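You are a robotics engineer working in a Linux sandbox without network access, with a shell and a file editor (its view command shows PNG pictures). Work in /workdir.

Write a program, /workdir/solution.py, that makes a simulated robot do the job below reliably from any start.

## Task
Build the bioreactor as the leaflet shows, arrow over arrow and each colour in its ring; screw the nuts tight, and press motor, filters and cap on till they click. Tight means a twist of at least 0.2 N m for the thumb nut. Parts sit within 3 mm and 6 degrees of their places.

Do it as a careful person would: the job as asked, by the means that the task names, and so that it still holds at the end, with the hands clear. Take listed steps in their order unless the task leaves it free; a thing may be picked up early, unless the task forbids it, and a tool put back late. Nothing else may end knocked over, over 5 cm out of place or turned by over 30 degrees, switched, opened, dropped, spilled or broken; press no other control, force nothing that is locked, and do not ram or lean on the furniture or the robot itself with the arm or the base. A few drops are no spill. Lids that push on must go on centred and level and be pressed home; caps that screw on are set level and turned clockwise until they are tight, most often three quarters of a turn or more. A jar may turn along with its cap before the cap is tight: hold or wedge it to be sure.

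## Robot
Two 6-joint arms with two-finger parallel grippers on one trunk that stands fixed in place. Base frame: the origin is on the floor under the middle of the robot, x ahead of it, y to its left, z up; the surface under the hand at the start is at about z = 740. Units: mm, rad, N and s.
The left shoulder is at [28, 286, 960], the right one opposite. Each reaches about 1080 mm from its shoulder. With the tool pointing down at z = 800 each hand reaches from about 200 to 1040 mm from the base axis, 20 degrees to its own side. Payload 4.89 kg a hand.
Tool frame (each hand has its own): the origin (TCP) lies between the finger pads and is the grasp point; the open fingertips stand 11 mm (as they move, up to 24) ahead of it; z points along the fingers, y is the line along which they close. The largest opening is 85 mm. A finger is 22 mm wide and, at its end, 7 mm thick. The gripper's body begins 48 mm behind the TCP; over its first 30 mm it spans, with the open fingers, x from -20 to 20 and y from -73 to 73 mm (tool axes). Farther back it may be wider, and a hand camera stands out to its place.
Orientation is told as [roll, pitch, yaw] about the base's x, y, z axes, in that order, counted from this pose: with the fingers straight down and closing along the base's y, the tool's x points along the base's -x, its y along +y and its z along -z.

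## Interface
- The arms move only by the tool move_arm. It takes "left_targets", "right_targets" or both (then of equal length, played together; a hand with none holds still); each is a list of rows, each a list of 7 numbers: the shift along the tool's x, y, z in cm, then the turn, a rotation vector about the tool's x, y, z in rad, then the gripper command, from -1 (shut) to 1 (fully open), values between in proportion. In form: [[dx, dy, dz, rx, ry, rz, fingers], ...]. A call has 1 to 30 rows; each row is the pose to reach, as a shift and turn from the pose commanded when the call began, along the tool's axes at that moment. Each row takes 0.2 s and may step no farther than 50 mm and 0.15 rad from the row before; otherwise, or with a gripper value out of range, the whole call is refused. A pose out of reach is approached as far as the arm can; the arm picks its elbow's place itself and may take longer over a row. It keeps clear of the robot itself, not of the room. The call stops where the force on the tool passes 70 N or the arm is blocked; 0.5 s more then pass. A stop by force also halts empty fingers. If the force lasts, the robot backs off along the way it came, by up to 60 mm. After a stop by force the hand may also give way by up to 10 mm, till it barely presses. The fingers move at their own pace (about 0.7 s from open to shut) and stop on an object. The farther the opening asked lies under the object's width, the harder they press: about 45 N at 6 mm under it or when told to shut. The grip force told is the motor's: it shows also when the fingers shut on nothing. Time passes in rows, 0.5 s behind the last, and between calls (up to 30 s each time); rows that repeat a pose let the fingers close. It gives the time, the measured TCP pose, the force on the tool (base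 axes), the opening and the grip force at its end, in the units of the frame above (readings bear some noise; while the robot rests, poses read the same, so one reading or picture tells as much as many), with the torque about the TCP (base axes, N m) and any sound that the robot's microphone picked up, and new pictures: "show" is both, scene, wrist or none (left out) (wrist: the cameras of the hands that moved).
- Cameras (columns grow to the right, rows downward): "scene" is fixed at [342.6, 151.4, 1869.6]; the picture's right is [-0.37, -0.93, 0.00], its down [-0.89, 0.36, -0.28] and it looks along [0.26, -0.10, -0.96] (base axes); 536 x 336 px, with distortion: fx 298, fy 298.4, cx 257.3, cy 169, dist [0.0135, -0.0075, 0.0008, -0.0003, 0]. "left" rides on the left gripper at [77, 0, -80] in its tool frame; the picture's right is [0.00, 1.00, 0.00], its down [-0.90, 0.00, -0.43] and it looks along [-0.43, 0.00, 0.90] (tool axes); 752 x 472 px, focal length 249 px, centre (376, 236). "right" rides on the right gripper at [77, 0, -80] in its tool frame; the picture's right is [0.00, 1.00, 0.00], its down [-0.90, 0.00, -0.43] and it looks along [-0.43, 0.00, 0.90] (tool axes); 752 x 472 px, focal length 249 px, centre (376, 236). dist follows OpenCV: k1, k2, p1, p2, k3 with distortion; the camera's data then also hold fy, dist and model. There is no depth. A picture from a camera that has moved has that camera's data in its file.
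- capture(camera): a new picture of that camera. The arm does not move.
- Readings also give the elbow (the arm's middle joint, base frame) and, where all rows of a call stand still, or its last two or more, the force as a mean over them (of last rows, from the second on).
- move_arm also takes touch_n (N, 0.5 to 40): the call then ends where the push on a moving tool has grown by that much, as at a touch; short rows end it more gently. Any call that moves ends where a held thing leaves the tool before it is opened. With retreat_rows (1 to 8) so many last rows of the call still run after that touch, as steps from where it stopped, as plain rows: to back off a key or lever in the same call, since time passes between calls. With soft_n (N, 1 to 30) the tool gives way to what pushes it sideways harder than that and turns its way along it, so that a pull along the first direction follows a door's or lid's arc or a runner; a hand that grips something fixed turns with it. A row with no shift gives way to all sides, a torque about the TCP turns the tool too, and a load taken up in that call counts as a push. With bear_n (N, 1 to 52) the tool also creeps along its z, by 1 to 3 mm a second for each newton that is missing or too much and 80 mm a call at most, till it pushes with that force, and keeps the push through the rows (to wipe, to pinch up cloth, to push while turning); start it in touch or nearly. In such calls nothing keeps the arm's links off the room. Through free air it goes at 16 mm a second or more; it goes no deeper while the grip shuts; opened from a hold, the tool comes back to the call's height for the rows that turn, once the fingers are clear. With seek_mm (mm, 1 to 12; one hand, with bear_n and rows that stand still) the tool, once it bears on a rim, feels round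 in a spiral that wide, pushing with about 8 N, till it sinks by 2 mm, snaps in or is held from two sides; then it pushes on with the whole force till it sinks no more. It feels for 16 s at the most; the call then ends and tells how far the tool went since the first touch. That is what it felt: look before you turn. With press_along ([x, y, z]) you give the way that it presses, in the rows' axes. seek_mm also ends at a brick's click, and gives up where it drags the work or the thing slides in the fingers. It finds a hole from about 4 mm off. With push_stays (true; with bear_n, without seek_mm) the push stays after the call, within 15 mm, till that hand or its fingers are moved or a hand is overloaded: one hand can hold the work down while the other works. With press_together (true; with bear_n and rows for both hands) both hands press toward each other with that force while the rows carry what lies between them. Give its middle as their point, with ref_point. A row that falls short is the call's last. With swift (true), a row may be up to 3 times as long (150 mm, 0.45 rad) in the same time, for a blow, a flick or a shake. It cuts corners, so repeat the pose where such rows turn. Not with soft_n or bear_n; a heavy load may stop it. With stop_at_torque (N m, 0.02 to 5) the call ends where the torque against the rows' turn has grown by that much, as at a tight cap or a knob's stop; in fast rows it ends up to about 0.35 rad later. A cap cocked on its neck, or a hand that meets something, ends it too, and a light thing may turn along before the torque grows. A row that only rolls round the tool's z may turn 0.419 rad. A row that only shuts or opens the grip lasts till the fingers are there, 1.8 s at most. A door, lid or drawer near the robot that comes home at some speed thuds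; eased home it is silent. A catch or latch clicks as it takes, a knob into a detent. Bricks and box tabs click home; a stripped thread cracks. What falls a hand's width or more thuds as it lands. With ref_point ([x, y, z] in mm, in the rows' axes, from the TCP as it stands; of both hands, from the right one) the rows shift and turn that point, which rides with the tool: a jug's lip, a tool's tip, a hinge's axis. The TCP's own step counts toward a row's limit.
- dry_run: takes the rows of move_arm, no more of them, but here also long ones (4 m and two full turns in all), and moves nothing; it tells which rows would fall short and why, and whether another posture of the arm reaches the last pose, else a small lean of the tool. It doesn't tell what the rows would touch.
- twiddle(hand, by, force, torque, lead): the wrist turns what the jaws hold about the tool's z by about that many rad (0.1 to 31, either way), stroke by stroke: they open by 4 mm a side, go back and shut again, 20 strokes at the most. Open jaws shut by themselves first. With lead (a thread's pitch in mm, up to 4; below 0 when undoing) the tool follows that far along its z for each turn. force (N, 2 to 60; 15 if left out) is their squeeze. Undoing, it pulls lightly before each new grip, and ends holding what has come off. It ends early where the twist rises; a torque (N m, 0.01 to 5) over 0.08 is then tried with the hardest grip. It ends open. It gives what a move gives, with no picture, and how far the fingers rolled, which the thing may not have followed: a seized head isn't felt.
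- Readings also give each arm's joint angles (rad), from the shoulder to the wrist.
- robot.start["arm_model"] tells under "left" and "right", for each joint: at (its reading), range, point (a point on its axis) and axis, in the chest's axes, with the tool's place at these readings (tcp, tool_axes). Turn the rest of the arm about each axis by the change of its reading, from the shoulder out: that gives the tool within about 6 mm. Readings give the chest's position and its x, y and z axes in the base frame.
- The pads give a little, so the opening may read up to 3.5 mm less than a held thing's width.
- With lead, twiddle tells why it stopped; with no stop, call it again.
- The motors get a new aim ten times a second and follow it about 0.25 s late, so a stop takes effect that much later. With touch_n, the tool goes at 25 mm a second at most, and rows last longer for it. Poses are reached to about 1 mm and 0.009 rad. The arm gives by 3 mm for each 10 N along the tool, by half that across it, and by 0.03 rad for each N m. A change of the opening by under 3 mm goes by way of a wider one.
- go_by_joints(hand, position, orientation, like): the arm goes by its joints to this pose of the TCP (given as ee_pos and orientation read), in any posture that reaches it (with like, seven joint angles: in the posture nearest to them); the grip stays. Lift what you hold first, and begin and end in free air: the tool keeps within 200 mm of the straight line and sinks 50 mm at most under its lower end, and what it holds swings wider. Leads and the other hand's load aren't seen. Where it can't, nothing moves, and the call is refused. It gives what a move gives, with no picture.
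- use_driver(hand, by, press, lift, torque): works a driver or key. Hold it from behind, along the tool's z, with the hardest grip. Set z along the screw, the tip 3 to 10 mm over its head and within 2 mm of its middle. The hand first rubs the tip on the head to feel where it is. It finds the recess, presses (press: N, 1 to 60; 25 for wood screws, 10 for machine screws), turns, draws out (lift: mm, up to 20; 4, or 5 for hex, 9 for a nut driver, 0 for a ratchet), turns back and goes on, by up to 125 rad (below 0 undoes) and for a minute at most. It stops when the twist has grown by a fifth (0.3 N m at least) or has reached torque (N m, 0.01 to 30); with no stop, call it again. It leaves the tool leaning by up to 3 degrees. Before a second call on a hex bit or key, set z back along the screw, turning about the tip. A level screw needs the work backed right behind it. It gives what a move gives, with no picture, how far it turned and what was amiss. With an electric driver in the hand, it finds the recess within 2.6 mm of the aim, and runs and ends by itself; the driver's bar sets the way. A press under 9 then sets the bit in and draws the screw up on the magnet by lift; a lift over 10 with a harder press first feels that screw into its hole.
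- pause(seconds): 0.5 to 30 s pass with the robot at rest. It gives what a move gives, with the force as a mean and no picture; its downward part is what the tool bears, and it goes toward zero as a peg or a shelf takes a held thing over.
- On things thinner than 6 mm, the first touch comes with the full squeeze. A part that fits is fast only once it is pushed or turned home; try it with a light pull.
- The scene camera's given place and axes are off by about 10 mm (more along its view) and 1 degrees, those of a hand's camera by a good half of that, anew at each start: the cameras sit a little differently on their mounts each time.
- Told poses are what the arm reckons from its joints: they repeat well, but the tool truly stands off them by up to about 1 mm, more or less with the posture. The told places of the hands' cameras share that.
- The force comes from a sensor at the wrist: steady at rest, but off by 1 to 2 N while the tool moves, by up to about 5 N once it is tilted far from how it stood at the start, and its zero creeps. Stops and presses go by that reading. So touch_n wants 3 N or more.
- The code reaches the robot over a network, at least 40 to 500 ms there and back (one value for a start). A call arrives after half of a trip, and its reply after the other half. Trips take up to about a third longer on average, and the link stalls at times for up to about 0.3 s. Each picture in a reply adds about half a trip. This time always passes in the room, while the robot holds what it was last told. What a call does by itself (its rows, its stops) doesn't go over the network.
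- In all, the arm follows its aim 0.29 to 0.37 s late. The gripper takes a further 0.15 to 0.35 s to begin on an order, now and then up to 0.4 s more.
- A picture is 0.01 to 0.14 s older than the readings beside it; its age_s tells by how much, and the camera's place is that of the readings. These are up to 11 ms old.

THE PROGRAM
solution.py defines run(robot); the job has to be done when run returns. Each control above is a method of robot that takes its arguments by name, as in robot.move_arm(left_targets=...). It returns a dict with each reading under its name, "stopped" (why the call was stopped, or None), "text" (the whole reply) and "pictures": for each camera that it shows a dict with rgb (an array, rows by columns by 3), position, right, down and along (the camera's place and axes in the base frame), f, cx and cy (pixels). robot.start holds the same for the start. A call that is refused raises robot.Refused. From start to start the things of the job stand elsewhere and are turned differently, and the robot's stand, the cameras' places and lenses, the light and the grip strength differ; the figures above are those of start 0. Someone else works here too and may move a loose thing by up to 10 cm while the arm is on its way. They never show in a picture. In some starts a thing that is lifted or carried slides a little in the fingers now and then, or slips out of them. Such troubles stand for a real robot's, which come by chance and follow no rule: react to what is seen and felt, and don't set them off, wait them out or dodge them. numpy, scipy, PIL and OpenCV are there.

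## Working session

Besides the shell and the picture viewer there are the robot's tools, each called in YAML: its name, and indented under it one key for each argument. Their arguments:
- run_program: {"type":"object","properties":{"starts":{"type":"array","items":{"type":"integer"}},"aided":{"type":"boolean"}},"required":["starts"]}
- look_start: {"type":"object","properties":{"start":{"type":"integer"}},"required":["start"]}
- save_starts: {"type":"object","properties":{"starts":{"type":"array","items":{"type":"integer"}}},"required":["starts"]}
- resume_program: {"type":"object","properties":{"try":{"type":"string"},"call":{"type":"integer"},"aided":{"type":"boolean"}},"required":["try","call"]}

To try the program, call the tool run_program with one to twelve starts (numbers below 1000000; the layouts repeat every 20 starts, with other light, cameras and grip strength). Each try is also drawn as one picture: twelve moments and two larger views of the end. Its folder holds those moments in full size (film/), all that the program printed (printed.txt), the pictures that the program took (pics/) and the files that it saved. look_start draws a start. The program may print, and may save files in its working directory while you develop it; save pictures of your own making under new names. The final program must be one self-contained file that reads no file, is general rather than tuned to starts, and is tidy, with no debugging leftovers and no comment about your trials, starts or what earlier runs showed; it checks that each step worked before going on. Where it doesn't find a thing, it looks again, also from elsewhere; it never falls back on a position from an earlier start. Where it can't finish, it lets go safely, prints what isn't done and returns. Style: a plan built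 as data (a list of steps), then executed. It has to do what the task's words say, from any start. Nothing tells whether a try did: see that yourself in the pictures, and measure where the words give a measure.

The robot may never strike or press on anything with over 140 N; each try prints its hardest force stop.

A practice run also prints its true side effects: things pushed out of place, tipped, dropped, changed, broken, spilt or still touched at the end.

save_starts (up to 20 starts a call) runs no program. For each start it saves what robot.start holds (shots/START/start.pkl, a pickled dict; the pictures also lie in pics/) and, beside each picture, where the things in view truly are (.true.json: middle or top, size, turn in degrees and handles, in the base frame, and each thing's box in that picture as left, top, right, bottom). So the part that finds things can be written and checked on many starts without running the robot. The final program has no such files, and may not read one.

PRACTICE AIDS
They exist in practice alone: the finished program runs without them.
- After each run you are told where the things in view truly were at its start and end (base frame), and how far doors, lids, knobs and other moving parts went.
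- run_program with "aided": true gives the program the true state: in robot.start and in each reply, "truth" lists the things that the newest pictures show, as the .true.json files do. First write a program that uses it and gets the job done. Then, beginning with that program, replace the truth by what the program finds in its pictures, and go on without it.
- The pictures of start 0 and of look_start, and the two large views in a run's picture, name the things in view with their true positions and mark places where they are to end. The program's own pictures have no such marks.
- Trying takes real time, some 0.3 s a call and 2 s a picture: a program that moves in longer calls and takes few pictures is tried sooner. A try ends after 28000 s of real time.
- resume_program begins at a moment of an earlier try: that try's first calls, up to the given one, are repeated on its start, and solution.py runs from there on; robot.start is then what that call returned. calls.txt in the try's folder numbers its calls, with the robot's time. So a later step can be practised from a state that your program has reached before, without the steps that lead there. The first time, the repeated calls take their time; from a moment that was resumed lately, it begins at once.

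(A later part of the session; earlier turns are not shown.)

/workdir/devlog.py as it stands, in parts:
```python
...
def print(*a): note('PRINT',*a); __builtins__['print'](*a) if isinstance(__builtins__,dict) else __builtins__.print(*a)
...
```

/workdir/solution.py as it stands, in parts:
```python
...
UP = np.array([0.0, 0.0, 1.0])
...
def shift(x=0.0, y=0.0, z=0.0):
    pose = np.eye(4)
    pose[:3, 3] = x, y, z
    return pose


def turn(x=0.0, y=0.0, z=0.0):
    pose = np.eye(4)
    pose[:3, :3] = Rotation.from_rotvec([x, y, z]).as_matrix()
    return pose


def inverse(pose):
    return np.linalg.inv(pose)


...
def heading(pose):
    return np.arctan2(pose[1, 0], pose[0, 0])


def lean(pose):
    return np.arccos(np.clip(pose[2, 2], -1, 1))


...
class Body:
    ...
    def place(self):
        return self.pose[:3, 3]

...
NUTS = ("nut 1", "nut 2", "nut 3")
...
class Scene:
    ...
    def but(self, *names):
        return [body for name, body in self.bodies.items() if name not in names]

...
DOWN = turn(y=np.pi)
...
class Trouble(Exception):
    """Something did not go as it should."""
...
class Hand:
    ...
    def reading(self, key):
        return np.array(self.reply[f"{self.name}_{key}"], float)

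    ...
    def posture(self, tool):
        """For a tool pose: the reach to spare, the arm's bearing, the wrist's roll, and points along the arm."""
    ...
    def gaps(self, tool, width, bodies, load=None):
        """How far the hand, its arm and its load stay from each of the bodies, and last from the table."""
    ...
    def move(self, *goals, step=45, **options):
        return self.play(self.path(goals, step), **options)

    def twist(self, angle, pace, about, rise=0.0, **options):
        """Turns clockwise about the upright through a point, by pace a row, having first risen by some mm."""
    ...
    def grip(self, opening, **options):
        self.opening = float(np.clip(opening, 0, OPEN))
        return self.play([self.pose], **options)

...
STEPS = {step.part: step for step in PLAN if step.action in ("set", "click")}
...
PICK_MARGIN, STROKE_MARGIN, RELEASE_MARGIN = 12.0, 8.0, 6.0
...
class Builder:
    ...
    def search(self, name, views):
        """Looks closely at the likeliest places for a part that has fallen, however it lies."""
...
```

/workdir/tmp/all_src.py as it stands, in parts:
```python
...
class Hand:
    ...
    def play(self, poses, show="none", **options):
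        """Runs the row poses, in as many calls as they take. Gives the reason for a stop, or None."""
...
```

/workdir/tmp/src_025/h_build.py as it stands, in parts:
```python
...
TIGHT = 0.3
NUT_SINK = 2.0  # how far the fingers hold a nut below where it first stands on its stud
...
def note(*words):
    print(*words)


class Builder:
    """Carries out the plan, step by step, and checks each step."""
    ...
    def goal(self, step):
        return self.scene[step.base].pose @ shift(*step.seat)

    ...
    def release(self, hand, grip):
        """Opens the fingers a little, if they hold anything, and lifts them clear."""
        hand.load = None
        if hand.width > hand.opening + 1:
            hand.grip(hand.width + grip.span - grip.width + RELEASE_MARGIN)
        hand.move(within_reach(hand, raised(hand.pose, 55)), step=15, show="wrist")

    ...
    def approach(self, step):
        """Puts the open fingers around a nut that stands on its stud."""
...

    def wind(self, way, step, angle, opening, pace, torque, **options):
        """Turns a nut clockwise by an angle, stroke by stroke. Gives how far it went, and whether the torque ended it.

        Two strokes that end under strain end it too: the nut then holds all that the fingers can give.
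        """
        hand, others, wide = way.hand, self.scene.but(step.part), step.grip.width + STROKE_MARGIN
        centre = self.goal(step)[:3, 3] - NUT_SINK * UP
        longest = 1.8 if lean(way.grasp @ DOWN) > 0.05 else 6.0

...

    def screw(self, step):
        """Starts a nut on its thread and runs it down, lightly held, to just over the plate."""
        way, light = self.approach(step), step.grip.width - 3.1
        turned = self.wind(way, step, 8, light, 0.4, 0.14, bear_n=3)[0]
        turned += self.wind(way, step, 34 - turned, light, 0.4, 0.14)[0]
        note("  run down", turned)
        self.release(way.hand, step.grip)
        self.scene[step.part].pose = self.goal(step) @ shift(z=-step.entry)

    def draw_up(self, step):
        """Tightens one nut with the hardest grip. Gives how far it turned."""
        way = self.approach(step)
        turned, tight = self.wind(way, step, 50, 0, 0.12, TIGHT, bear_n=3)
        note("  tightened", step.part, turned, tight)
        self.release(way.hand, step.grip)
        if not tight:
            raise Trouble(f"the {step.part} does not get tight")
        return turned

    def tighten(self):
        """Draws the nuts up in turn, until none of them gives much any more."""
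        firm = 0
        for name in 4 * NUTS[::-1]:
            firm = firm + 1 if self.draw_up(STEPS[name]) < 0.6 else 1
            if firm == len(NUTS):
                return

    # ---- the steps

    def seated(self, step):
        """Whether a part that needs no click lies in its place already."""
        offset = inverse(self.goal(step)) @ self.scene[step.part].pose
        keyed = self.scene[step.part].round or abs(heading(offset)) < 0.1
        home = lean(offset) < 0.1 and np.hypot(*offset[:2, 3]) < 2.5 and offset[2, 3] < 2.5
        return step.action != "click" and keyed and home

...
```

```bash
cd /workdir; python3 - <<'E'
p='src/h_build.py'; s=open(p).read()
a=s.index('    def wind(self, way, step, angle'); b=s.index('    def screw(self, step):')
new='''    def poise(self, way, step, angle, opening):
        """Grips a nut, turning back first if the wrist lacks room for an angle. Gives the room and the nut's place."""
        hand, others, wide = way.hand, self.scene.but(step.part), step.grip.width + STROKE_MARGIN
        centre = self.goal(step)[:3, 3] - NUT_SINK * UP
        longest = 1.8 if lean(way.grasp @ DOWN) > 0.05 else 6.0

        def stance(swing=0.0):
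            return shift(*centre) @ turn(z=heading(hand.pose @ inverse(way.grasp)) - swing) @ way.grasp

        def room(sense):
            for swing in np.arange(0.1, longest + 0.15, 0.1):
                tool = stance(sense * swing)
                if hand.posture(tool).spare < 6 or hand.gaps(tool, wide, others).min() < 1.5:
                    break
            return swing - 0.1

        if room(1) < min(angle, 2.5):
            if hand.width < wide - 2:
                hand.grip(wide)
            hand.twist(-min(room(-1), angle - room(1) + 0.2), 0.4, centre, (stance() - hand.pose)[2, 3])
        for _ in range(2):
            if hand.width > wide - 2 and np.linalg.norm((stance() - hand.pose)[:2, 3]) > 1:
                hand.move(stance())
        if room(1) < 0.2:
            raise Trouble(f"there is no room to turn the {step.part}")
        if hand.opening != opening:
            hand.grip(opening)
        if abs(hand.width - step.grip.width) > 2 or hand.reading("grip_force") < 2:
            raise Trouble(f"the fingers missed the {step.part}")
        return room(1), centre

    def wind(self, way, step, angle, opening, pace, torque, **options):
        """Turns a nut clockwise by an angle, stroke by stroke. Gives how far it went, and whether the torque ended it.

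        Two strokes that end under strain end it too: the nut then holds all that the fingers can give.
        """
        hand, turned, strained = way.hand, 0.0, 0
        while turned < angle - 0.1:
            room, centre = self.poise(way, step, angle - turned, opening)
            roll, growth = hand.posture(hand.pose).roll, np.clip(torque - hand.reading("torque")[2], 0.1, torque + 0.03)
            stroke = min(room, angle - turned, 29 * pace)
            stop = hand.twist(stroke, pace, centre, stop_at_torque=float(growth), **options)
            if hand.reading("torque")[2] > 0.67 * torque:
                strained += 1
            else:
                turned += max(roll - hand.posture(hand.pose).roll, 0.1)
            if "torque" in (stop or "") or strained == 2:
                return turned, True
            if stop and "left the tool" not in stop:
                raise Trouble(f"turning the {step.part} was stopped: {stop}")
        return turned, False

    def nip_up(self, way, step, angle=1.1, pace=0.12):
        """Takes up what a nut loses as the wrist springs back from a stop: short turns, until the twist stays."""
        room, centre = self.poise(way, step, angle, 0)
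        for _ in range(int(min(room, angle) / pace)):
            if way.hand.reading("torque")[2] > TIGHT or way.hand.twist(pace, pace, centre):
                break

'''
s=s[:a]+new+s[b:]
a=s.index('    def draw_up(self, step):'); b=s.index('    # ---- the steps')
s=s[:a]+'''    def draw_up(self, step):
        """Tightens one nut with the hardest grip. Gives whether it was firm already; if so, it is nipped up too."""
        way = self.approach(step)
        turned, tight = self.wind(way, step, 50, 0, 0.12, TIGHT, bear_n=3)
        note("  tightened", step.part, turned, tight)
        firm = tight and turned < 0.6
        if firm:
            self.nip_up(way, step)
        self.release(way.hand, step.grip)
        if not tight:
            raise Trouble(f"the {step.part} does not get tight")
        return firm

    def tighten(self):
        """Draws the nuts up in turn, until none of them gives much any more."""
        firm = 0
        for name in 4 * NUTS[::-1]:
            firm = firm + 1 if self.draw_up(STEPS[name]) else 0
            if firm == len(NUTS):
                return

'''+s[b:]
open(p,'w').write(s)
E
python3 final.py; diff tmp/final_025.py solution.py | head -150; sed -n 1,30p src/h_build.py
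```

```text
unused def run
1844 lines; longest 120 0 over 120
1651,1655c1651,1652
<     def wind(self, way, step, angle, opening, pace, torque, **options):
<         """Turns a nut clockwise by an angle, stroke by stroke. Gives how far it went, and whether the torque ended it.
< 
<         Two strokes that end under strain end it too: the nut then holds all that the fingers can give.
<         """
---
>     def poise(self, way, step, angle, opening):
>         """Grips a nut, turning back first if the wrist lacks room for an angle. Gives the room and the nut's place."""
1670c1667,1687
<         turned, strained = 0.0, 0
---
>         if room(1) < min(angle, 2.5):
>             if hand.width < wide - 2:
>                 hand.grip(wide)
>             hand.twist(-min(room(-1), angle - room(1) + 0.2), 0.4, centre, (stance() - hand.pose)[2, 3])
>         for _ in range(2):
>             if hand.width > wide - 2 and np.linalg.norm((stance() - hand.pose)[:2, 3]) > 1:
>                 hand.move(stance())
>         if room(1) < 0.2:
>             raise Trouble(f"there is no room to turn the {step.part}")
>         if hand.opening != opening:
>             hand.grip(opening)
>         if abs(hand.width - step.grip.width) > 2 or hand.reading("grip_force") < 2:
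>             raise Trouble(f"the fingers missed the {step.part}")
>         return room(1), centre
> 
>     def wind(self, way, step, angle, opening, pace, torque, **options):
>         """Turns a nut clockwise by an angle, stroke by stroke. Gives how far it went, and whether the torque ended it.
> 
>         Two strokes that end under strain end it too: the nut then holds all that the fingers can give.
>         """
>         hand, turned, strained = way.hand, 0.0, 0
1672,1685c1689
<             wanted = min(angle - turned, 29 * pace)
<             if room(1) < min(wanted, 2.5):
<                 if hand.width < wide - 2:
<                     hand.grip(wide)
<                 hand.twist(-min(room(-1), angle - turned - room(1) + 0.2), 0.4, centre, (stance() - hand.pose)[2, 3])
<             for _ in range(2):
<                 if hand.width > wide - 2 and np.linalg.norm((stance() - hand.pose)[:2, 3]) > 1:
<                     hand.move(stance())
<             if room(1) < 0.2:
<                 raise Trouble(f"there is no room to turn the {step.part}")
<             if hand.opening != opening:
<                 hand.grip(opening)
<             if abs(hand.width - step.grip.width) > 2 or hand.reading("grip_force") < 2:
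<                 raise Trouble(f"the fingers missed the {step.part}")
---
>             room, centre = self.poise(way, step, angle - turned, opening)
1687c1691,1692
<             stop = hand.twist(min(room(1), wanted), pace, centre, stop_at_torque=float(growth), **options)
---
>             stroke = min(room, angle - turned, 29 * pace)
>             stop = hand.twist(stroke, pace, centre, stop_at_torque=float(growth), **options)
1697a1703,1709
>     def nip_up(self, way, step, angle=1.1, pace=0.12):
>         """Takes up what a nut loses as the wrist springs back from a stop: short turns, until the twist stays."""
>         room, centre = self.poise(way, step, angle, 0)
>         for _ in range(int(min(room, angle) / pace)):
>             if way.hand.reading("torque")[2] > TIGHT or way.hand.twist(pace, pace, centre):
>                 break
> 
1707c1719
<         """Tightens one nut with the hardest grip. Gives how far it turned."""
---
>         """Tightens one nut with the hardest grip. Gives whether it was firm already; if so, it is nipped up too."""
1709a1722,1724
>         firm = tight and turned < 0.6
>         if firm:
>             self.nip_up(way, step)
1713c1728
<         return turned
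---
>         return firm
1719c1734
<             firm = firm + 1 if self.draw_up(STEPS[name]) < 0.6 else 1
---
>             firm = firm + 1 if self.draw_up(STEPS[name]) else 0
# ----------------------------------------------------------------------------- building

SURE = 0.45
ATTEMPTS = 8
TIGHT = 0.3
NUT_SINK = 2.0  # how far the fingers hold a nut below where it first stands on its stud
BULKY = ("stand", "rack", "leaflet", "head plate")
LANDMARKS = ("stand", "rack", "head plate", "gasket", "blue bottle")
TUMBLERS = [name for name in STEPS if name != "vessel"]

# How far a fit may shift and turn a body along each axis.
NEAR = np.array([2, 2, 0.01, 1e-5, 1e-5, 0.02])
CLOSE = np.array([3, 3, 0.01, 1e-5, 1e-5, 0.03])

# How a part may sit in the fingers: as gripped, slid down, or swung as well. For each, by how much it has to fit the
# picture better to be believed, the fit's freedom, and the slides and swings from which the fit begins.
HOLDS = [(0.0, np.array([0.15, 0.3, 0.15, 0.002, 0.002, 0.03]), (0,), (0,)),
         (0.06, np.array([0.15, 0.3, 3, 0.01, 0.002, 0.02]), (0, 3, 6, 9, 12), (0,)),
         (0.3, np.array([0.15, 0.3, 3, 0.02, 0.1, 0.02]), (0, 3, 6, 9, 12), (0, -0.1, 0.1))]

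# Where the tip of a slender part is tried about its aim, the nearest first; it strays most along the fingers' flats.
DABS = sorted(((2 * i + j, 1.7 * j, 0) for i in range(-5, 6) for j in range(-2, 3)),
              key=lambda dab: np.hypot(dab[0], 1.6 * dab[1]))[:29]


def note(*words):
    print(*words)


class Builder:
```

```bash
cd /workdir; python3 - <<'E'
p='src/h_build.py'; s=open(p).read()
s=s.replace('''            if way.hand.reading("torque")[2] > TIGHT or way.hand.twist(pace, pace, centre):
                break
''','''            if way.hand.reading("torque")[2] < TIGHT:
                way.hand.twist(pace, pace, centre)
''')
s=s.replace('''Gives whether it was firm already; if so, it is nipped up too."""''','''Gives how far it turned before it was tight."""''')
s=s.replace('''        firm = tight and turned < 0.6
        if firm:
            self.nip_up''','''        if tight:
            self.nip_up''')
s=s.replace('''does not get tight")
        return firm
''','''does not get tight")
        return turned
''')
s=s.replace('if self.draw_up(STEPS[name]) else 0','if self.draw_up(STEPS[name]) < 0.6 else 0')
open(p,'w').write(s)
E
sed -n '/def nip_up/,/# ---- the steps/p' src/h_build.py
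cat > tmp/gauge_nuts.py <<'E'
def nut_yaw(reply, centre):
    t = reply.get("truth") or []
    if isinstance(t, dict): t = t.get("things", t)
    near = [x for x in t if isinstance(x, dict) and "nut" in x.get("name", "") and np.hypot(*(np.array(x["centre"][:2]) - centre[:2])) < 10]
    return near[0]["yaw"] if near else None
_tighten = Builder.tighten
def _gauged(self):
    _tighten(self)
    for name in NUTS:
        step = STEPS[name]
        way = self.approach(step); hand = way.hand
        before = nut_yaw(hand.reply, self.goal(step)[:3, 3])
        room, centre = self.poise(way, step, 1.1, 0)
        hand.play([hand.pose], show="wrist"); y0 = nut_yaw(hand.reply, centre)
        out = []
        for k in range(12):
            hand.twist(0.045, 0.045, centre); out.append(float(hand.reading("torque")[2]))
            if out[-1] > 0.24: break
        hand.play([hand.pose], show="wrist"); y1 = nut_yaw(hand.reply, centre); g = hand.reading("grip_force")
        self.release(hand, step.grip)
        print("GAUGE", name, "grip", g, "torques", out, "yaw", y0, "->", y1, "/", nut_yaw(hand.reply, centre))
Builder.tighten = _gauged
E
python3 mk.py until=stirrer skip=bottle extra=tmp/gauge_nuts.py wall=2100; grep -n "skip\|_SKIP" devlog.py | head -3; grep -h "STATE" runs/017_start34/calls.log | cut -c1-80
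```

```text
    def nip_up(self, way, step, angle=1.1, pace=0.12):
        """Takes up what a nut loses as the wrist springs back from a stop: short turns, until the twist stays."""
        room, centre = self.poise(way, step, angle, 0)
        for _ in range(int(min(room, angle) / pace)):
            if way.hand.reading("torque")[2] < TIGHT:
                way.hand.twist(pace, pace, centre)

    def screw(self, step):
        """Starts a nut on its thread and runs it down, lightly held, to just over the plate."""
        way, light = self.approach(step), step.grip.width - 3.1
        turned = self.wind(way, step, 8, light, 0.4, 0.14, bear_n=3)[0]
        turned += self.wind(way, step, 34 - turned, light, 0.4, 0.14)[0]
        note("  run down", turned)
        self.release(way.hand, step.grip)
        self.scene[step.part].pose = self.goal(step) @ shift(z=-step.entry)

    def draw_up(self, step):
        """Tightens one nut with the hardest grip. Gives how far it turned before it was tight."""
        way = self.approach(step)
        turned, tight = self.wind(way, step, 50, 0, 0.12, TIGHT, bear_n=3)
        note("  tightened", step.part, turned, tight)
        if tight:
            self.nip_up(way, step)
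        self.release(way.hand, step.grip)
        if not tight:
            raise Trouble(f"the {step.part} does not get tight")
        return turned

    def tighten(self):
        """Draws the nuts up in turn, until none of them gives much any more."""
        firm = 0
        for name in 4 * NUTS[::-1]:
            firm = firm + 1 if self.draw_up(STEPS[name]) < 0.6 else 0
            if firm == len(NUTS):
                return

    # ---- the steps
40:    if any(w in step.part or w==step.action for w in _SKIP.get(_KEY,_SKIP.get(None,()))): return
   >> STATE 13 yellow bottle cpu 29 wall 122
   >> STATE 24 green bottle cpu 32 wall 173
   >> STATE 36 blue bottle cpu 36 wall 212
   >> STATE 48 vessel cpu 39 wall 253
   >> STATE 50 survey cpu 41 wall 262
   >> STATE 64 vessel cpu 48 wall 319
   >> STATE 75 gasket cpu 52 wall 361
   >> STATE 86 head plate cpu 63 wall 414
   >> STATE 121 survey cpu 76 wall 594
   >> STATE 135 head plate cpu 84 wall 651
   >> STATE 138 survey cpu 85 wall 665
   >> STATE 152 head plate cpu 94 wall 721
   >> STATE 155 survey cpu 95 wall 736
   >> STATE 169 head plate cpu 105 wall 794
   >> STATE 172 survey cpu 105 wall 808
   >> STATE 186 head plate cpu 115 wall 867
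   >> STATE 189 survey cpu 116 wall 881
   >> STATE 203 head plate cpu 125 wall 939
   >> STATE 206 survey cpu 126 wall 956
   >> STATE 220 head plate cpu 136 wall 1023
   >> STATE 232 nut 1 cpu 141 wall 1086
   >> STATE 244 nut 1 cpu 145 wall 1139
   >> STATE 275 nut 2 cpu 153 wall 1329
   >> STATE 287 nut 2 cpu 156 wall 1383
   >> STATE 318 nut 3 cpu 164 wall 1688
   >> STATE 330 nut 3 cpu 168 wall 1745
   >> STATE 360 nuts cpu 175 wall 2096
   >> STATE 406 stirrer cpu 196 wall 2403
   >> STATE 418 temperature probe cpu 199 wall 2442
   >> STATE 429 oxygen probe cpu 202 wall 2501
   >> STATE 440 acidity probe cpu 207 wall 2561
   >> STATE 451 sampling pipe cpu 212 wall 2613
   >> STATE 462 sparger cpu 217 wall 2672
   >> STATE 474 condenser cpu 223 wall 2744
   >> STATE 485 motor cpu 226 wall 2799
   >> STATE 496 cap cpu 229 wall 2848
   >> STATE 510 air filter cpu 237 wall 2917
   >> STATE 522 exhaust filter cpu 241 wall 2969
```

run_program:
  starts: [33,32,26,29,36]
  aided: true

```text
start 33: the program ran to its end; ended at 604 s after 220 calls; force stops 0; side effects: br nut1 is still touched; picture: runs/029_start33/film.png
truly, at the start (base frame, mm): bioreactor stand middle [762.0, -135.0, 809.0], turned -90.0 degrees; base bottle middle [561.0, -544.0, 776.0], turned -85.0 degrees; antifoam bottle middle [591.0, -157.0, 776.0], turned 157.0 degrees; glucose bottle middle [633.0, -562.0, 776.0], turned -17.0 degrees; culture vessel middle [581.0, 311.0, 785.0], turned 153.0 degrees; vessel gasket middle [603.0, 73.0, 746.0], turned -92.0 degrees; head plate middle [786.0, 198.0, 753.0], turned 180.0 degrees; acidity probe middle [760.0, -381.0, 827.0], turned -88.0 degrees; oxygen probe middle [762.0, -431.0, 827.0], turned -88.0 degrees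; temperature probe middle [763.0, -481.0, 827.0], turned -88.0 degrees; gas sparger middle [765.0, -531.0, 820.0], turned -88.0 degrees; sampling pipe middle [813.0, -530.0, 826.0], turned -88.0 degrees; exhaust condenser middle [811.0, -475.0, 869.0], turned -88.0 degrees; stirrer shaft middle [627.0, -275.0, 804.0], turned -140.0 degrees; thumb nut middle [872.0, 41.0, 748.0], turned -48.0 degrees; thumb nut middle [719.0, 37.0, 748.0], turned 5.0 degrees
truly, at the end (base frame, mm): bioreactor stand middle [762.0, -135.0, 809.0], turned -90.0 degrees; base bottle middle [561.0, -544.0, 776.0], turned -85.0 degrees; antifoam bottle middle [591.0, -157.0, 776.0], turned 157.0 degrees; glucose bottle middle [633.0, -562.0, 776.0], turned -17.0 degrees; culture vessel middle [760.0, -105.0, 809.0], turned 122.0 degrees; head plate middle [761.0, -105.0, 870.0], turned -90.0 degrees; acidity probe middle [760.0, -381.0, 827.0], turned -88.0 degrees; oxygen probe middle [762.0, -431.0, 827.0], turned -88.0 degrees; temperature probe middle [763.0, -481.0, 827.0], turned -88.0 degrees; gas sparger middle [765.0, -531.0, 820.0], turned -88.0 degrees; sampling pipe middle [813.0, -530.0, 826.0], turned -88.0 degrees; exhaust condenser middle [811.0, -475.0, 869.0], turned -88.0 degrees; stirrer shaft middle [627.0, -275.0, 804.0], turned -140.0 degrees; thumb nut middle [719.0, -164.0, 872.0], turned 143.0 degrees; thumb nut middle [719.0, -46.0, 873.0], turned -38.0 degrees; thumb nut middle [832.0, -105.0, 873.0], turned 22.0 degrees

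start 32: the program ran to its end; ended at 684 s after 241 calls; force stops 0; side effects: br nut1 is still touched; picture: runs/029_start32/film.png
truly, at the start (base frame, mm): bioreactor stand middle [612.0, -85.0, 809.0], turned -90.0 degrees; base bottle middle [469.0, -43.0, 776.0], turned 146.0 degrees; antifoam bottle middle [478.0, -196.0, 776.0], turned -81.0 degrees; glucose bottle middle [709.0, -504.0, 776.0], turned -177.0 degrees; culture vessel middle [477.0, 353.0, 785.0], turned 136.0 degrees; vessel gasket middle [476.0, 159.0, 746.0], turned -17.0 degrees; head plate middle [670.0, 228.0, 753.0], turned -88.0 degrees; acidity probe middle [653.0, -276.0, 827.0], turned -95.0 degrees; oxygen probe middle [648.0, -326.0, 827.0], turned -95.0 degrees; temperature probe middle [643.0, -376.0, 827.0], turned -95.0 degrees; gas sparger middle [638.0, -426.0, 820.0], turned -95.0 degrees; sampling pipe middle [686.0, -430.0, 826.0], turned -95.0 degrees; exhaust condenser middle [691.0, -376.0, 869.0], turned -95.0 degrees; stirrer shaft middle [789.0, -428.0, 804.0], turned 157.0 degrees; thumb nut middle [480.0, -136.0, 748.0], turned -138.0 degrees; thumb nut middle [751.0, -121.0, 748.0], turned 73.0 degrees
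truly, at the end (base frame, mm): bioreactor stand middle [612.0, -85.0, 809.0], turned -90.0 degrees; base bottle middle [469.0, -43.0, 776.0], turned 146.0 degrees; antifoam bottle middle [478.0, -196.0, 776.0], turned -81.0 degrees; glucose bottle middle [709.0, -504.0, 776.0], turned -177.0 degrees; culture vessel middle [610.0, -55.0, 809.0], turned 106.0 degrees; head plate middle [610.0, -56.0, 870.0], turned -90.0 degrees; acidity probe middle [653.0, -276.0, 827.0], turned -95.0 degrees; oxygen probe middle [648.0, -326.0, 827.0], turned -95.0 degrees; temperature probe middle [643.0, -376.0, 827.0], turned -95.0 degrees; gas sparger middle [638.0, -426.0, 820.0], turned -95.0 degrees; sampling pipe middle [686.0, -430.0, 826.0], turned -95.0 degrees; exhaust condenser middle [691.0, -376.0, 869.0], turned -95.0 degrees; stirrer shaft middle [789.0, -428.0, 804.0], turned 157.0 degrees; thumb nut middle [569.0, -114.0, 872.0], turned 67.0 degrees; thumb nut middle [568.0, 4.0, 873.0], turned -40.0 degrees; stirrer motor middle [523.0, -596.0, 766.0], turned -65.0 degrees

start 26: the program ran to its end; ended at 624 s after 217 calls; force stops 0; side effects: none; picture: runs/029_start26/film.png
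truly, at the start (base frame, mm): bioreactor stand middle [643.0, -15.0, 809.0], turned -98.0 degrees; base bottle middle [478.0, -116.0, 776.0], turned -79.0 degrees; antifoam bottle middle [417.0, -297.0, 776.0], turned 80.0 degrees; glucose bottle middle [471.0, -291.0, 776.0], turned -9.0 degrees; culture vessel middle [541.0, 463.0, 785.0], turned 5.0 degrees; vessel gasket middle [439.0, 231.0, 746.0], turned -80.0 degrees; head plate middle [650.0, 253.0, 753.0], turned -180.0 degrees; acidity probe middle [641.0, -205.0, 827.0], turned -90.0 degrees; oxygen probe middle [641.0, -255.0, 827.0], turned -90.0 degrees; temperature probe middle [641.0, -305.0, 827.0], turned -90.0 degrees; gas sparger middle [641.0, -355.0, 820.0], turned -90.0 degrees; sampling pipe middle [689.0, -355.0, 826.0], turned -90.0 degrees; exhaust condenser middle [689.0, -300.0, 869.0], turned -90.0 degrees; stirrer shaft middle [839.0, -233.0, 804.0], turned -156.0 degrees; thumb nut middle [395.0, -81.0, 748.0], turned 134.0 degrees; thumb nut middle [498.0, -1.0, 748.0], turned -30.0 degrees
truly, at the end (base frame, mm): bioreactor stand middle [643.0, -16.0, 809.0], turned -98.0 degrees; base bottle middle [478.0, -116.0, 776.0], turned -79.0 degrees; antifoam bottle middle [417.0, -297.0, 776.0], turned 80.0 degrees; glucose bottle middle [471.0, -291.0, 776.0], turned -9.0 degrees; culture vessel middle [646.0, 14.0, 809.0], turned -42.0 degrees; vessel gasket middle [646.0, 15.0, 852.0], turned -98.0 degrees; head plate middle [646.0, 14.0, 870.0], turned -98.0 degrees; gas sparger middle [641.0, -355.0, 820.0], turned -90.0 degrees; sampling pipe middle [689.0, -355.0, 826.0], turned -90.0 degrees; exhaust condenser middle [689.0, -300.0, 869.0], turned -90.0 degrees; stirrer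 shaft middle [839.0, -233.0, 804.0], turned -156.0 degrees; thumb nut middle [597.0, -38.0, 872.0], turned 13.0 degrees; thumb nut middle [717.0, 5.0, 873.0], turned -119.0 degrees; thumb nut middle [612.0, 78.0, 873.0], turned 174.0 degrees; stirrer motor middle [430.0, -227.0, 766.0], turned -168.0 degrees; inlet filter middle [570.0, -471.0, 756.0], turned -117.0 degrees

start 29: the program ran to its end; ended at 642 s after 225 calls; force stops 0; side effects: none; picture: runs/029_start29/film.png
truly, at the start (base frame, mm): bioreactor stand middle [660.0, 73.0, 809.0], turned 21.0 degrees; base bottle middle [625.0, -432.0, 776.0], turned 25.0 degrees; antifoam bottle middle [508.0, -215.0, 776.0], turned -172.0 degrees; glucose bottle middle [598.0, -356.0, 776.0], turned 87.0 degrees; culture vessel middle [534.0, 583.0, 785.0], turned 154.0 degrees; vessel gasket middle [517.0, 292.0, 746.0], turned -90.0 degrees; head plate middle [700.0, 380.0, 753.0], turned -167.0 degrees; acidity probe middle [680.0, -163.0, 827.0], turned -91.0 degrees; oxygen probe middle [679.0, -213.0, 827.0], turned -91.0 degrees; temperature probe middle [679.0, -263.0, 827.0], turned -91.0 degrees; gas sparger middle [678.0, -313.0, 820.0], turned -91.0 degrees; sampling pipe middle [726.0, -313.0, 826.0], turned -91.0 degrees; exhaust condenser middle [727.0, -258.0, 869.0], turned -91.0 degrees; stirrer shaft middle [748.0, -415.0, 804.0], turned 5.0 degrees; thumb nut middle [476.0, 177.0, 748.0], turned 174.0 degrees; thumb nut middle [510.0, 441.0, 748.0], turned 94.0 degrees
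truly, at the end (base frame, mm): bioreactor stand middle [660.0, 73.0, 809.0], turned 21.0 degrees; base bottle middle [625.0, -432.0, 776.0], turned 25.0 degrees; antifoam bottle middle [508.0, -215.0, 776.0], turned -172.0 degrees; glucose bottle middle [598.0, -356.0, 776.0], turned 87.0 degrees; culture vessel middle [633.0, 61.0, 809.0], turned 86.0 degrees; head plate middle [632.0, 61.0, 870.0], turned 21.0 degrees; acidity probe middle [680.0, -163.0, 827.0], turned -91.0 degrees; oxygen probe middle [679.0, -213.0, 827.0], turned -91.0 degrees; temperature probe middle [679.0, -263.0, 827.0], turned -91.0 degrees; sampling pipe middle [726.0, -313.0, 826.0], turned -91.0 degrees; exhaust condenser middle [727.0, -258.0, 869.0], turned -91.0 degrees; stirrer shaft middle [748.0, -415.0, 804.0], turned 5.0 degrees; thumb nut middle [606.0, 127.0, 873.0], turned 126.0 degrees; thumb nut middle [702.0, 43.0, 872.0], turned -76.0 degrees; thumb nut middle [592.0, 0.0, 873.0], turned -178.0 degrees; stirrer motor middle [478.0, -101.0, 766.0], turned -59.0 degrees

start 36: the program ran to its end; ended at 705 s after 237 calls; force stops 0; side effects: br nut0 is still touched; picture: runs/029_start36/film.png
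truly, at the start (base frame, mm): bioreactor stand middle [823.0, -52.0, 809.0], turned -86.0 degrees; base bottle middle [662.0, -115.0, 776.0], turned 145.0 degrees; antifoam bottle middle [667.0, -246.0, 776.0], turned -100.0 degrees; glucose bottle middle [656.0, -187.0, 776.0], turned 147.0 degrees; culture vessel middle [655.0, 375.0, 785.0], turned -91.0 degrees; vessel gasket middle [644.0, 194.0, 746.0], turned -98.0 degrees; head plate middle [840.0, 262.0, 753.0], turned 163.0 degrees; acidity probe middle [844.0, -255.0, 827.0], turned -97.0 degrees; oxygen probe middle [838.0, -305.0, 827.0], turned -97.0 degrees; temperature probe middle [833.0, -354.0, 827.0], turned -97.0 degrees; gas sparger middle [827.0, -404.0, 820.0], turned -97.0 degrees; sampling pipe middle [874.0, -409.0, 826.0], turned -97.0 degrees; exhaust condenser middle [881.0, -355.0, 869.0], turned -97.0 degrees; stirrer shaft middle [753.0, -500.0, 804.0], turned -163.0 degrees; thumb nut middle [686.0, -39.0, 748.0], turned -113.0 degrees; thumb nut middle [952.0, 67.0, 748.0], turned 88.0 degrees
truly, at the end (base frame, mm): bioreactor stand middle [823.0, -52.0, 809.0], turned -86.0 degrees; base bottle middle [662.0, -115.0, 776.0], turned 145.0 degrees; antifoam bottle middle [667.0, -246.0, 776.0], turned -100.0 degrees; glucose bottle middle [656.0, -187.0, 776.0], turned 147.0 degrees; culture vessel middle [819.0, -22.0, 809.0], turned -106.0 degrees; vessel gasket middle [818.0, -23.0, 852.0], turned -123.0 degrees; head plate middle [818.0, -23.0, 870.0], turned -86.0 degrees; acidity probe middle [844.0, -255.0, 827.0], turned -97.0 degrees; oxygen probe middle [838.0, -305.0, 827.0], turned -97.0 degrees; temperature probe middle [833.0, -354.0, 827.0], turned -97.0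 degrees; gas sparger middle [827.0, -404.0, 820.0], turned -97.0 degrees; sampling pipe middle [874.0, -409.0, 826.0], turned -97.0 degrees; exhaust condenser middle [881.0, -355.0, 869.0], turned -97.0 degrees; stirrer shaft middle [753.0, -500.0, 804.0], turned -163.0 degrees; thumb nut middle [782.0, -85.0, 873.0], turned 67.0 degrees; thumb nut middle [773.0, 33.0, 873.0], turned -1.0 degrees
```

```bash
cd /workdir; cp tmp/final_025.py solution.py; for s in 33 32 26 29 36; do echo == $s; cat runs/029_start$s/printed.txt; grep "END\|STATE.*nuts\|STATE.*stirrer" runs/029_start$s/calls.log; done; ./lg 029_start33 "nuts cpu" | grep -v refit | cut -c1-170 | head -130
```

```text
== 33
   >> STATE 178 nuts cpu 43 wall 1647
   >> END wall 2107
== 32
   >> STATE 184 nuts cpu 49 wall 1555
   >> END wall 2100
== 26
   >> STATE 174 nuts cpu 44 wall 1630
   >> END wall 2100
== 29
   >> STATE 177 nuts cpu 44 wall 1607
   >> END wall 2101
== 36
   >> END wall 2101
 >> STATE 178 nuts cpu 43 wall 1647
 >> stance nut 3 right 2.3 pitch 0
#179 r -> t=510.1 p=[719.0,-162.6,953.1] o=[0.004,-0.007,0.262] F=[0.0,0.0,0.2] Tz=-0.02 w=35.1 g=0.1
#180 r P -> t=512.8 p=[718.5,-162.6,920.2] o=[-0.002,-0.005,1.222] F=[0.0,-0.2,-0.1] Tz=0.01 w=35.1 g=0.0
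#181 r touch_n=5 -> t=514.6 p=[718.8,-162.7,898.0] o=[0.0,0.007,1.222] F=[-0.4,0.3,0.5] Tz=0.02 w=35.1 g=0.1
#182 r -> t=516.1 p=[718.8,-162.7,898.0] o=[0.0,0.005,1.222] F=[-1.0,-0.4,1.4] Tz=-0.02 w=26.5 g=19.9
#183 r stop_at_torque=0.32 bear_n=3 -> t=522.7 p=[718.5,-163.3,897.5] o=[0.004,-0.007,-2.26] F=[-2.9,-3.6,1.4] Tz=0.05 w=26.1 g=20.4
#184 r -> t=524.5 p=[718.5,-163.4,897.5] o=[0.004,-0.007,-2.262] F=[-0.5,-0.1,-0.1] Tz=0.0 w=35.5 g=0.1
#185 r -> t=528.4 p=[719.5,-162.2,897.5] o=[0.002,0.004,3.044] F=[0.0,-0.4,-0.1] Tz=-0.02 w=35.5 g=0.0
#186 r -> t=529.9 p=[718.7,-163.1,897.8] o=[0.003,0.004,3.042] F=[-0.3,-2.5,0.2] Tz=-0.04 w=26.5 g=19.3
#187 r stop_at_torque=0.33 bear_n=3 -> t=539.0 p=[719.8,-163.7,896.0] o=[-0.006,-0.003,-0.429] F=[-0.4,-3.8,1.9] Tz=0.27 w=26.9 g=20.3
#188 r -> t=540.8 p=[719.8,-163.8,896.0] o=[-0.004,-0.005,-0.431] F=[0.1,-0.3,-0.1] Tz=0.0 w=34.7 g=0.0
#189 r -> t=543.7 p=[719.4,-162.4,897.0] o=[0.002,0.002,3.06] F=[0.1,0.5,0.1] Tz=-0.02 w=34.7 g=0.0
#190 r -> t=545.1 p=[719.3,-163.4,897.3] o=[0.007,0.002,3.058] F=[-0.8,-2.4,0.6] Tz=-0.01 w=26.9 g=19.5
#191 r stop_at_torque=0.31 bear_n=3 -> t=547.0 p=[719.5,-163.5,896.5] o=[0.007,0.004,2.765] F=[-1.1,-0.7,1.1] Tz=-0.07 w=26.5 g=19.6 STOP=4 the torque grew by the amount 
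 >> tightened nut 3 3.775439273301338 True
#192 r -> t=548.3 p=[719.6,-163.8,896.5] o=[0.005,0.001,2.655] F=[-1.0,-0.5,0.7] Tz=0.24 w=26.9 g=20.0
#193 r -> t=549.3 p=[719.6,-163.9,896.5] o=[0.005,0.002,2.534] F=[-0.1,-0.1,-0.4] Tz=0.19 w=26.9 g=19.6
#194 r -> t=550.2 p=[719.6,-163.9,896.5] o=[0.005,0.002,2.414] F=[-0.2,-0.4,-0.1] Tz=0.12 w=26.9 g=19.4
#195 r -> t=551.2 p=[719.5,-164.0,896.5] o=[0.005,0.002,2.295] F=[-0.5,-0.4,0.5] Tz=0.12 w=26.5 g=19.5
#196 r -> t=552.1 p=[719.1,-163.5,896.4] o=[0.007,0.002,2.182] F=[-3.1,-1.5,1.2] Tz=0.27 w=26.5 g=19.7
#197 r -> t=553.0 p=[719.4,-164.2,896.5] o=[0.004,0.005,2.054] F=[-1.0,-1.6,0.5] Tz=0.2 w=26.9 g=19.9
#198 r -> t=554.0 p=[719.1,-163.8,896.4] o=[0.007,0.007,1.939] F=[-3.4,-3.0,0.0] Tz=0.17 w=26.9 g=20.4
#199 r -> t=554.9 p=[719.1,-164.2,896.4] o=[0.007,0.009,1.81] F=[-2.9,-1.9,0.5] Tz=0.08 w=26.5 g=19.8
#200 r -> t=555.8 p=[718.8,-163.5,896.4] o=[0.0,0.011,1.7] F=[-3.9,-1.8,0.1] Tz=0.22 w=26.1 g=19.7
#201 r -> t=557.8 p=[718.7,-163.5,896.4] o=[0.0,0.01,1.698] F=[-0.1,0.4,-0.1] Tz=0.0 w=32.4 g=0.2
#202 r P -> t=559.7 p=[719.4,-163.1,951.8] o=[-0.001,0.01,1.689] F=[-0.3,0.0,0.3] Tz=-0.03 w=32.4 g=0.1
 >> stance nut 2 left 2.3 pitch 0
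#204 l P -> t=572.1 p=[718.9,-44.7,919.6] o=[-0.003,0.003,-1.222] F=[-0.1,-0.5,0.5] Tz=-0.01 w=34.7 g=0.1
#205 l touch_n=5 -> t=574.0 p=[719.1,-46.7,898.7] o=[0.004,-0.005,-1.222] F=[-0.5,-0.1,0.3] Tz=0.0 w=34.7 g=0.0
#206 l -> t=577.1 p=[719.1,-46.7,897.8] o=[-0.003,0.003,2.482] F=[-0.4,-0.1,-0.2] Tz=0.0 w=34.7 g=0.1
#207 l -> t=578.6 p=[719.4,-46.4,897.9] o=[-0.003,0.003,2.48] F=[1.0,0.8,0.3] Tz=-0.01 w=26.9 g=19.7
#208 l stop_at_torque=0.31 bear_n=3 -> t=585.6 p=[719.2,-46.4,897.3] o=[0.0,0.0,-0.995] F=[-0.8,0.7,3.8] Tz=0.16 w=26.9 g=19.6
#209 l -> t=587.0 p=[719.1,-46.5,896.1] o=[0.0,0.0,-1.005] F=[-0.2,-0.1,0.3] Tz=0.0 w=35.1 g=0.1
#210 l -> t=590.0 p=[719.3,-46.7,899.0] o=[-0.002,0.0,2.4] F=[0.4,0.2,0.7] Tz=0.02 w=35.1 g=0.0
#211 l -> t=591.5 p=[719.6,-46.6,899.0] o=[-0.004,0.0,2.4] F=[0.9,1.4,0.8] Tz=-0.02 w=26.1 g=19.3
#212 l stop_at_torque=0.32 bear_n=3 -> t=596.1 p=[718.3,-47.0,898.3] o=[0.002,0.002,1.126] F=[0.1,0.0,-0.3] Tz=-0.1 w=26.5 g=19.8 STOP=12 the torque grew by the amount as
 >> tightened nut 2 4.750205085364599 True
#213 l -> t=597.4 p=[718.1,-47.0,898.3] o=[0.0,0.002,1.021] F=[-0.6,-0.2,0.7] Tz=0.26 w=26.9 g=20.3
#214 l -> t=598.3 p=[718.0,-46.9,898.3] o=[0.0,0.004,0.898] F=[-0.8,0.0,1.1] Tz=0.22 w=26.9 g=19.8
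#215 l -> t=599.2 p=[717.8,-46.9,898.3] o=[0.0,0.003,0.779] F=[-0.5,-0.3,0.5] Tz=0.13 w=26.9 g=20.2
#216 l -> t=600.2 p=[718.3,-46.5,898.3] o=[0.003,0.003,0.658] F=[-1.9,1.7,-0.2] Tz=0.16 w=26.1 g=19.8
#217 l -> t=601.1 p=[717.6,-46.7,898.4] o=[0.0,0.004,0.54] F=[-3.3,0.7,-0.2] Tz=0.26 w=26.5 g=19.8
#218 l -> t=602.0 p=[718.2,-46.2,898.5] o=[0.005,0.005,0.417] F=[-1.4,2.2,0.1] Tz=0.21 w=26.9 g=20.2
#219 l -> t=603.1 p=[717.7,-46.2,898.5] o=[0.0,0.004,0.297] F=[-2.1,3.2,0.6] Tz=0.13 w=26.9 g=20.3
#220 l -> t=604.0 p=[718.3,-45.9,898.6] o=[0.0,0.003,0.171] F=[-1.9,3.0,0.9] Tz=0.08 w=26.5 g=19.3
 >> WATCHDOG
 >> END wall 2107
```

```bash
cd /workdir; python3 - <<'E'
import re
for s in (33,32,26,29,36):
    L=open(f'runs/029_start{s}/calls.log').read().split('\n'); print('==',s, 'cracks' if any('crack' in l for l in L) else '', [l for l in L if 'PRINT' in l])
    for k,l in enumerate(L):
        if 'tightened' in l:
            T=[]; j=k+1
            while j<len(L) and L[j].startswith('#') and float(re.search(r' g=(\S+)',L[j]).group(1))>5:
                T.append(re.search(r'T=\[[^,]*,[^,]*,([^]]*)\]',L[j]).group(1)+('!' if 'STOP' in L[j] else '')); j+=1
            print(l[6:32], 'g',re.search(r' g=(\S+)',L[k-1]).group(1), T)
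E
for r in 020_start47 020_start50 025_start57 025_start43; do tail -1 runs/$r/calls.txt; done
python3 final.py; cp solution.py tmp/final_030.py; cp -r src tmp/src_030; diff tmp/final_025.py solution.py | grep -c '^[<>]'; grep -n "note(\|_LOG\|open(\|pickle\|truth" solution.py; python3 -c "import solution"; ls runs | sed 's/.*start//' | sort -n | uniq | tr '\n' ' '
```

```text
== 33  []
  tightened nut 3 3.775439 g 19.6 ['0.24', '0.19', '0.12', '0.12', '0.27', '0.2', '0.17', '0.08', '0.22']
  tightened nut 2 4.750205 g 19.8 ['0.26', '0.22', '0.13', '0.16', '0.26', '0.21', '0.13', '0.08']
== 32  []
  tightened nut 3 6.277756 g 22.5 ['0.31']
  tightened nut 2 4.335058 g 22.8 ['0.24', '0.25', '0.25', '0.2', '0.13', '0.21', '0.3']
  tightened nut 1 4.908201 g 22.6 ['0.29', '0.32']
  tightened nut 3 0.348118 g 23.3 ['0.32']
  tightened nut 2 0.208014 g 22.3 []
== 26  []
  tightened nut 3 5.643460 g 43.7 ['0.3']
  tightened nut 2 4.699934 g 43.9 ['0.33']
  tightened nut 1 4.604065 g 44.3 ['0.31']
  tightened nut 3 0.1 True g 43.1 ['0.49']
== 29  []
  tightened nut 3 5.537592 g 44.1 ['0.29', '0.28', '0.31']
  tightened nut 2 4.367001 g 44.1 ['0.32']
  tightened nut 1 4.557018 g 43.6 ['0.32']
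  tightened nut 3 0.1 True g 43.5 ['0.57']
== 36  []
161 819.0 s move_arm
669 2262.3 s move_arm
794 2289.6 s move_arm
481 1419.1 s move_arm
unused def run
1843 lines; longest 120 0 over 120
60
0 1 2 3 4 5 6 7 8 9 10 11 12 13 16 20 21 22 23 24 25 26 27 28 29 30 31 32 33 34 35 36 37 38 39 40 41 42 43 44 45 46 47 48 49 50 51 52 53 54 55 56 57 58 59 67 70 
```

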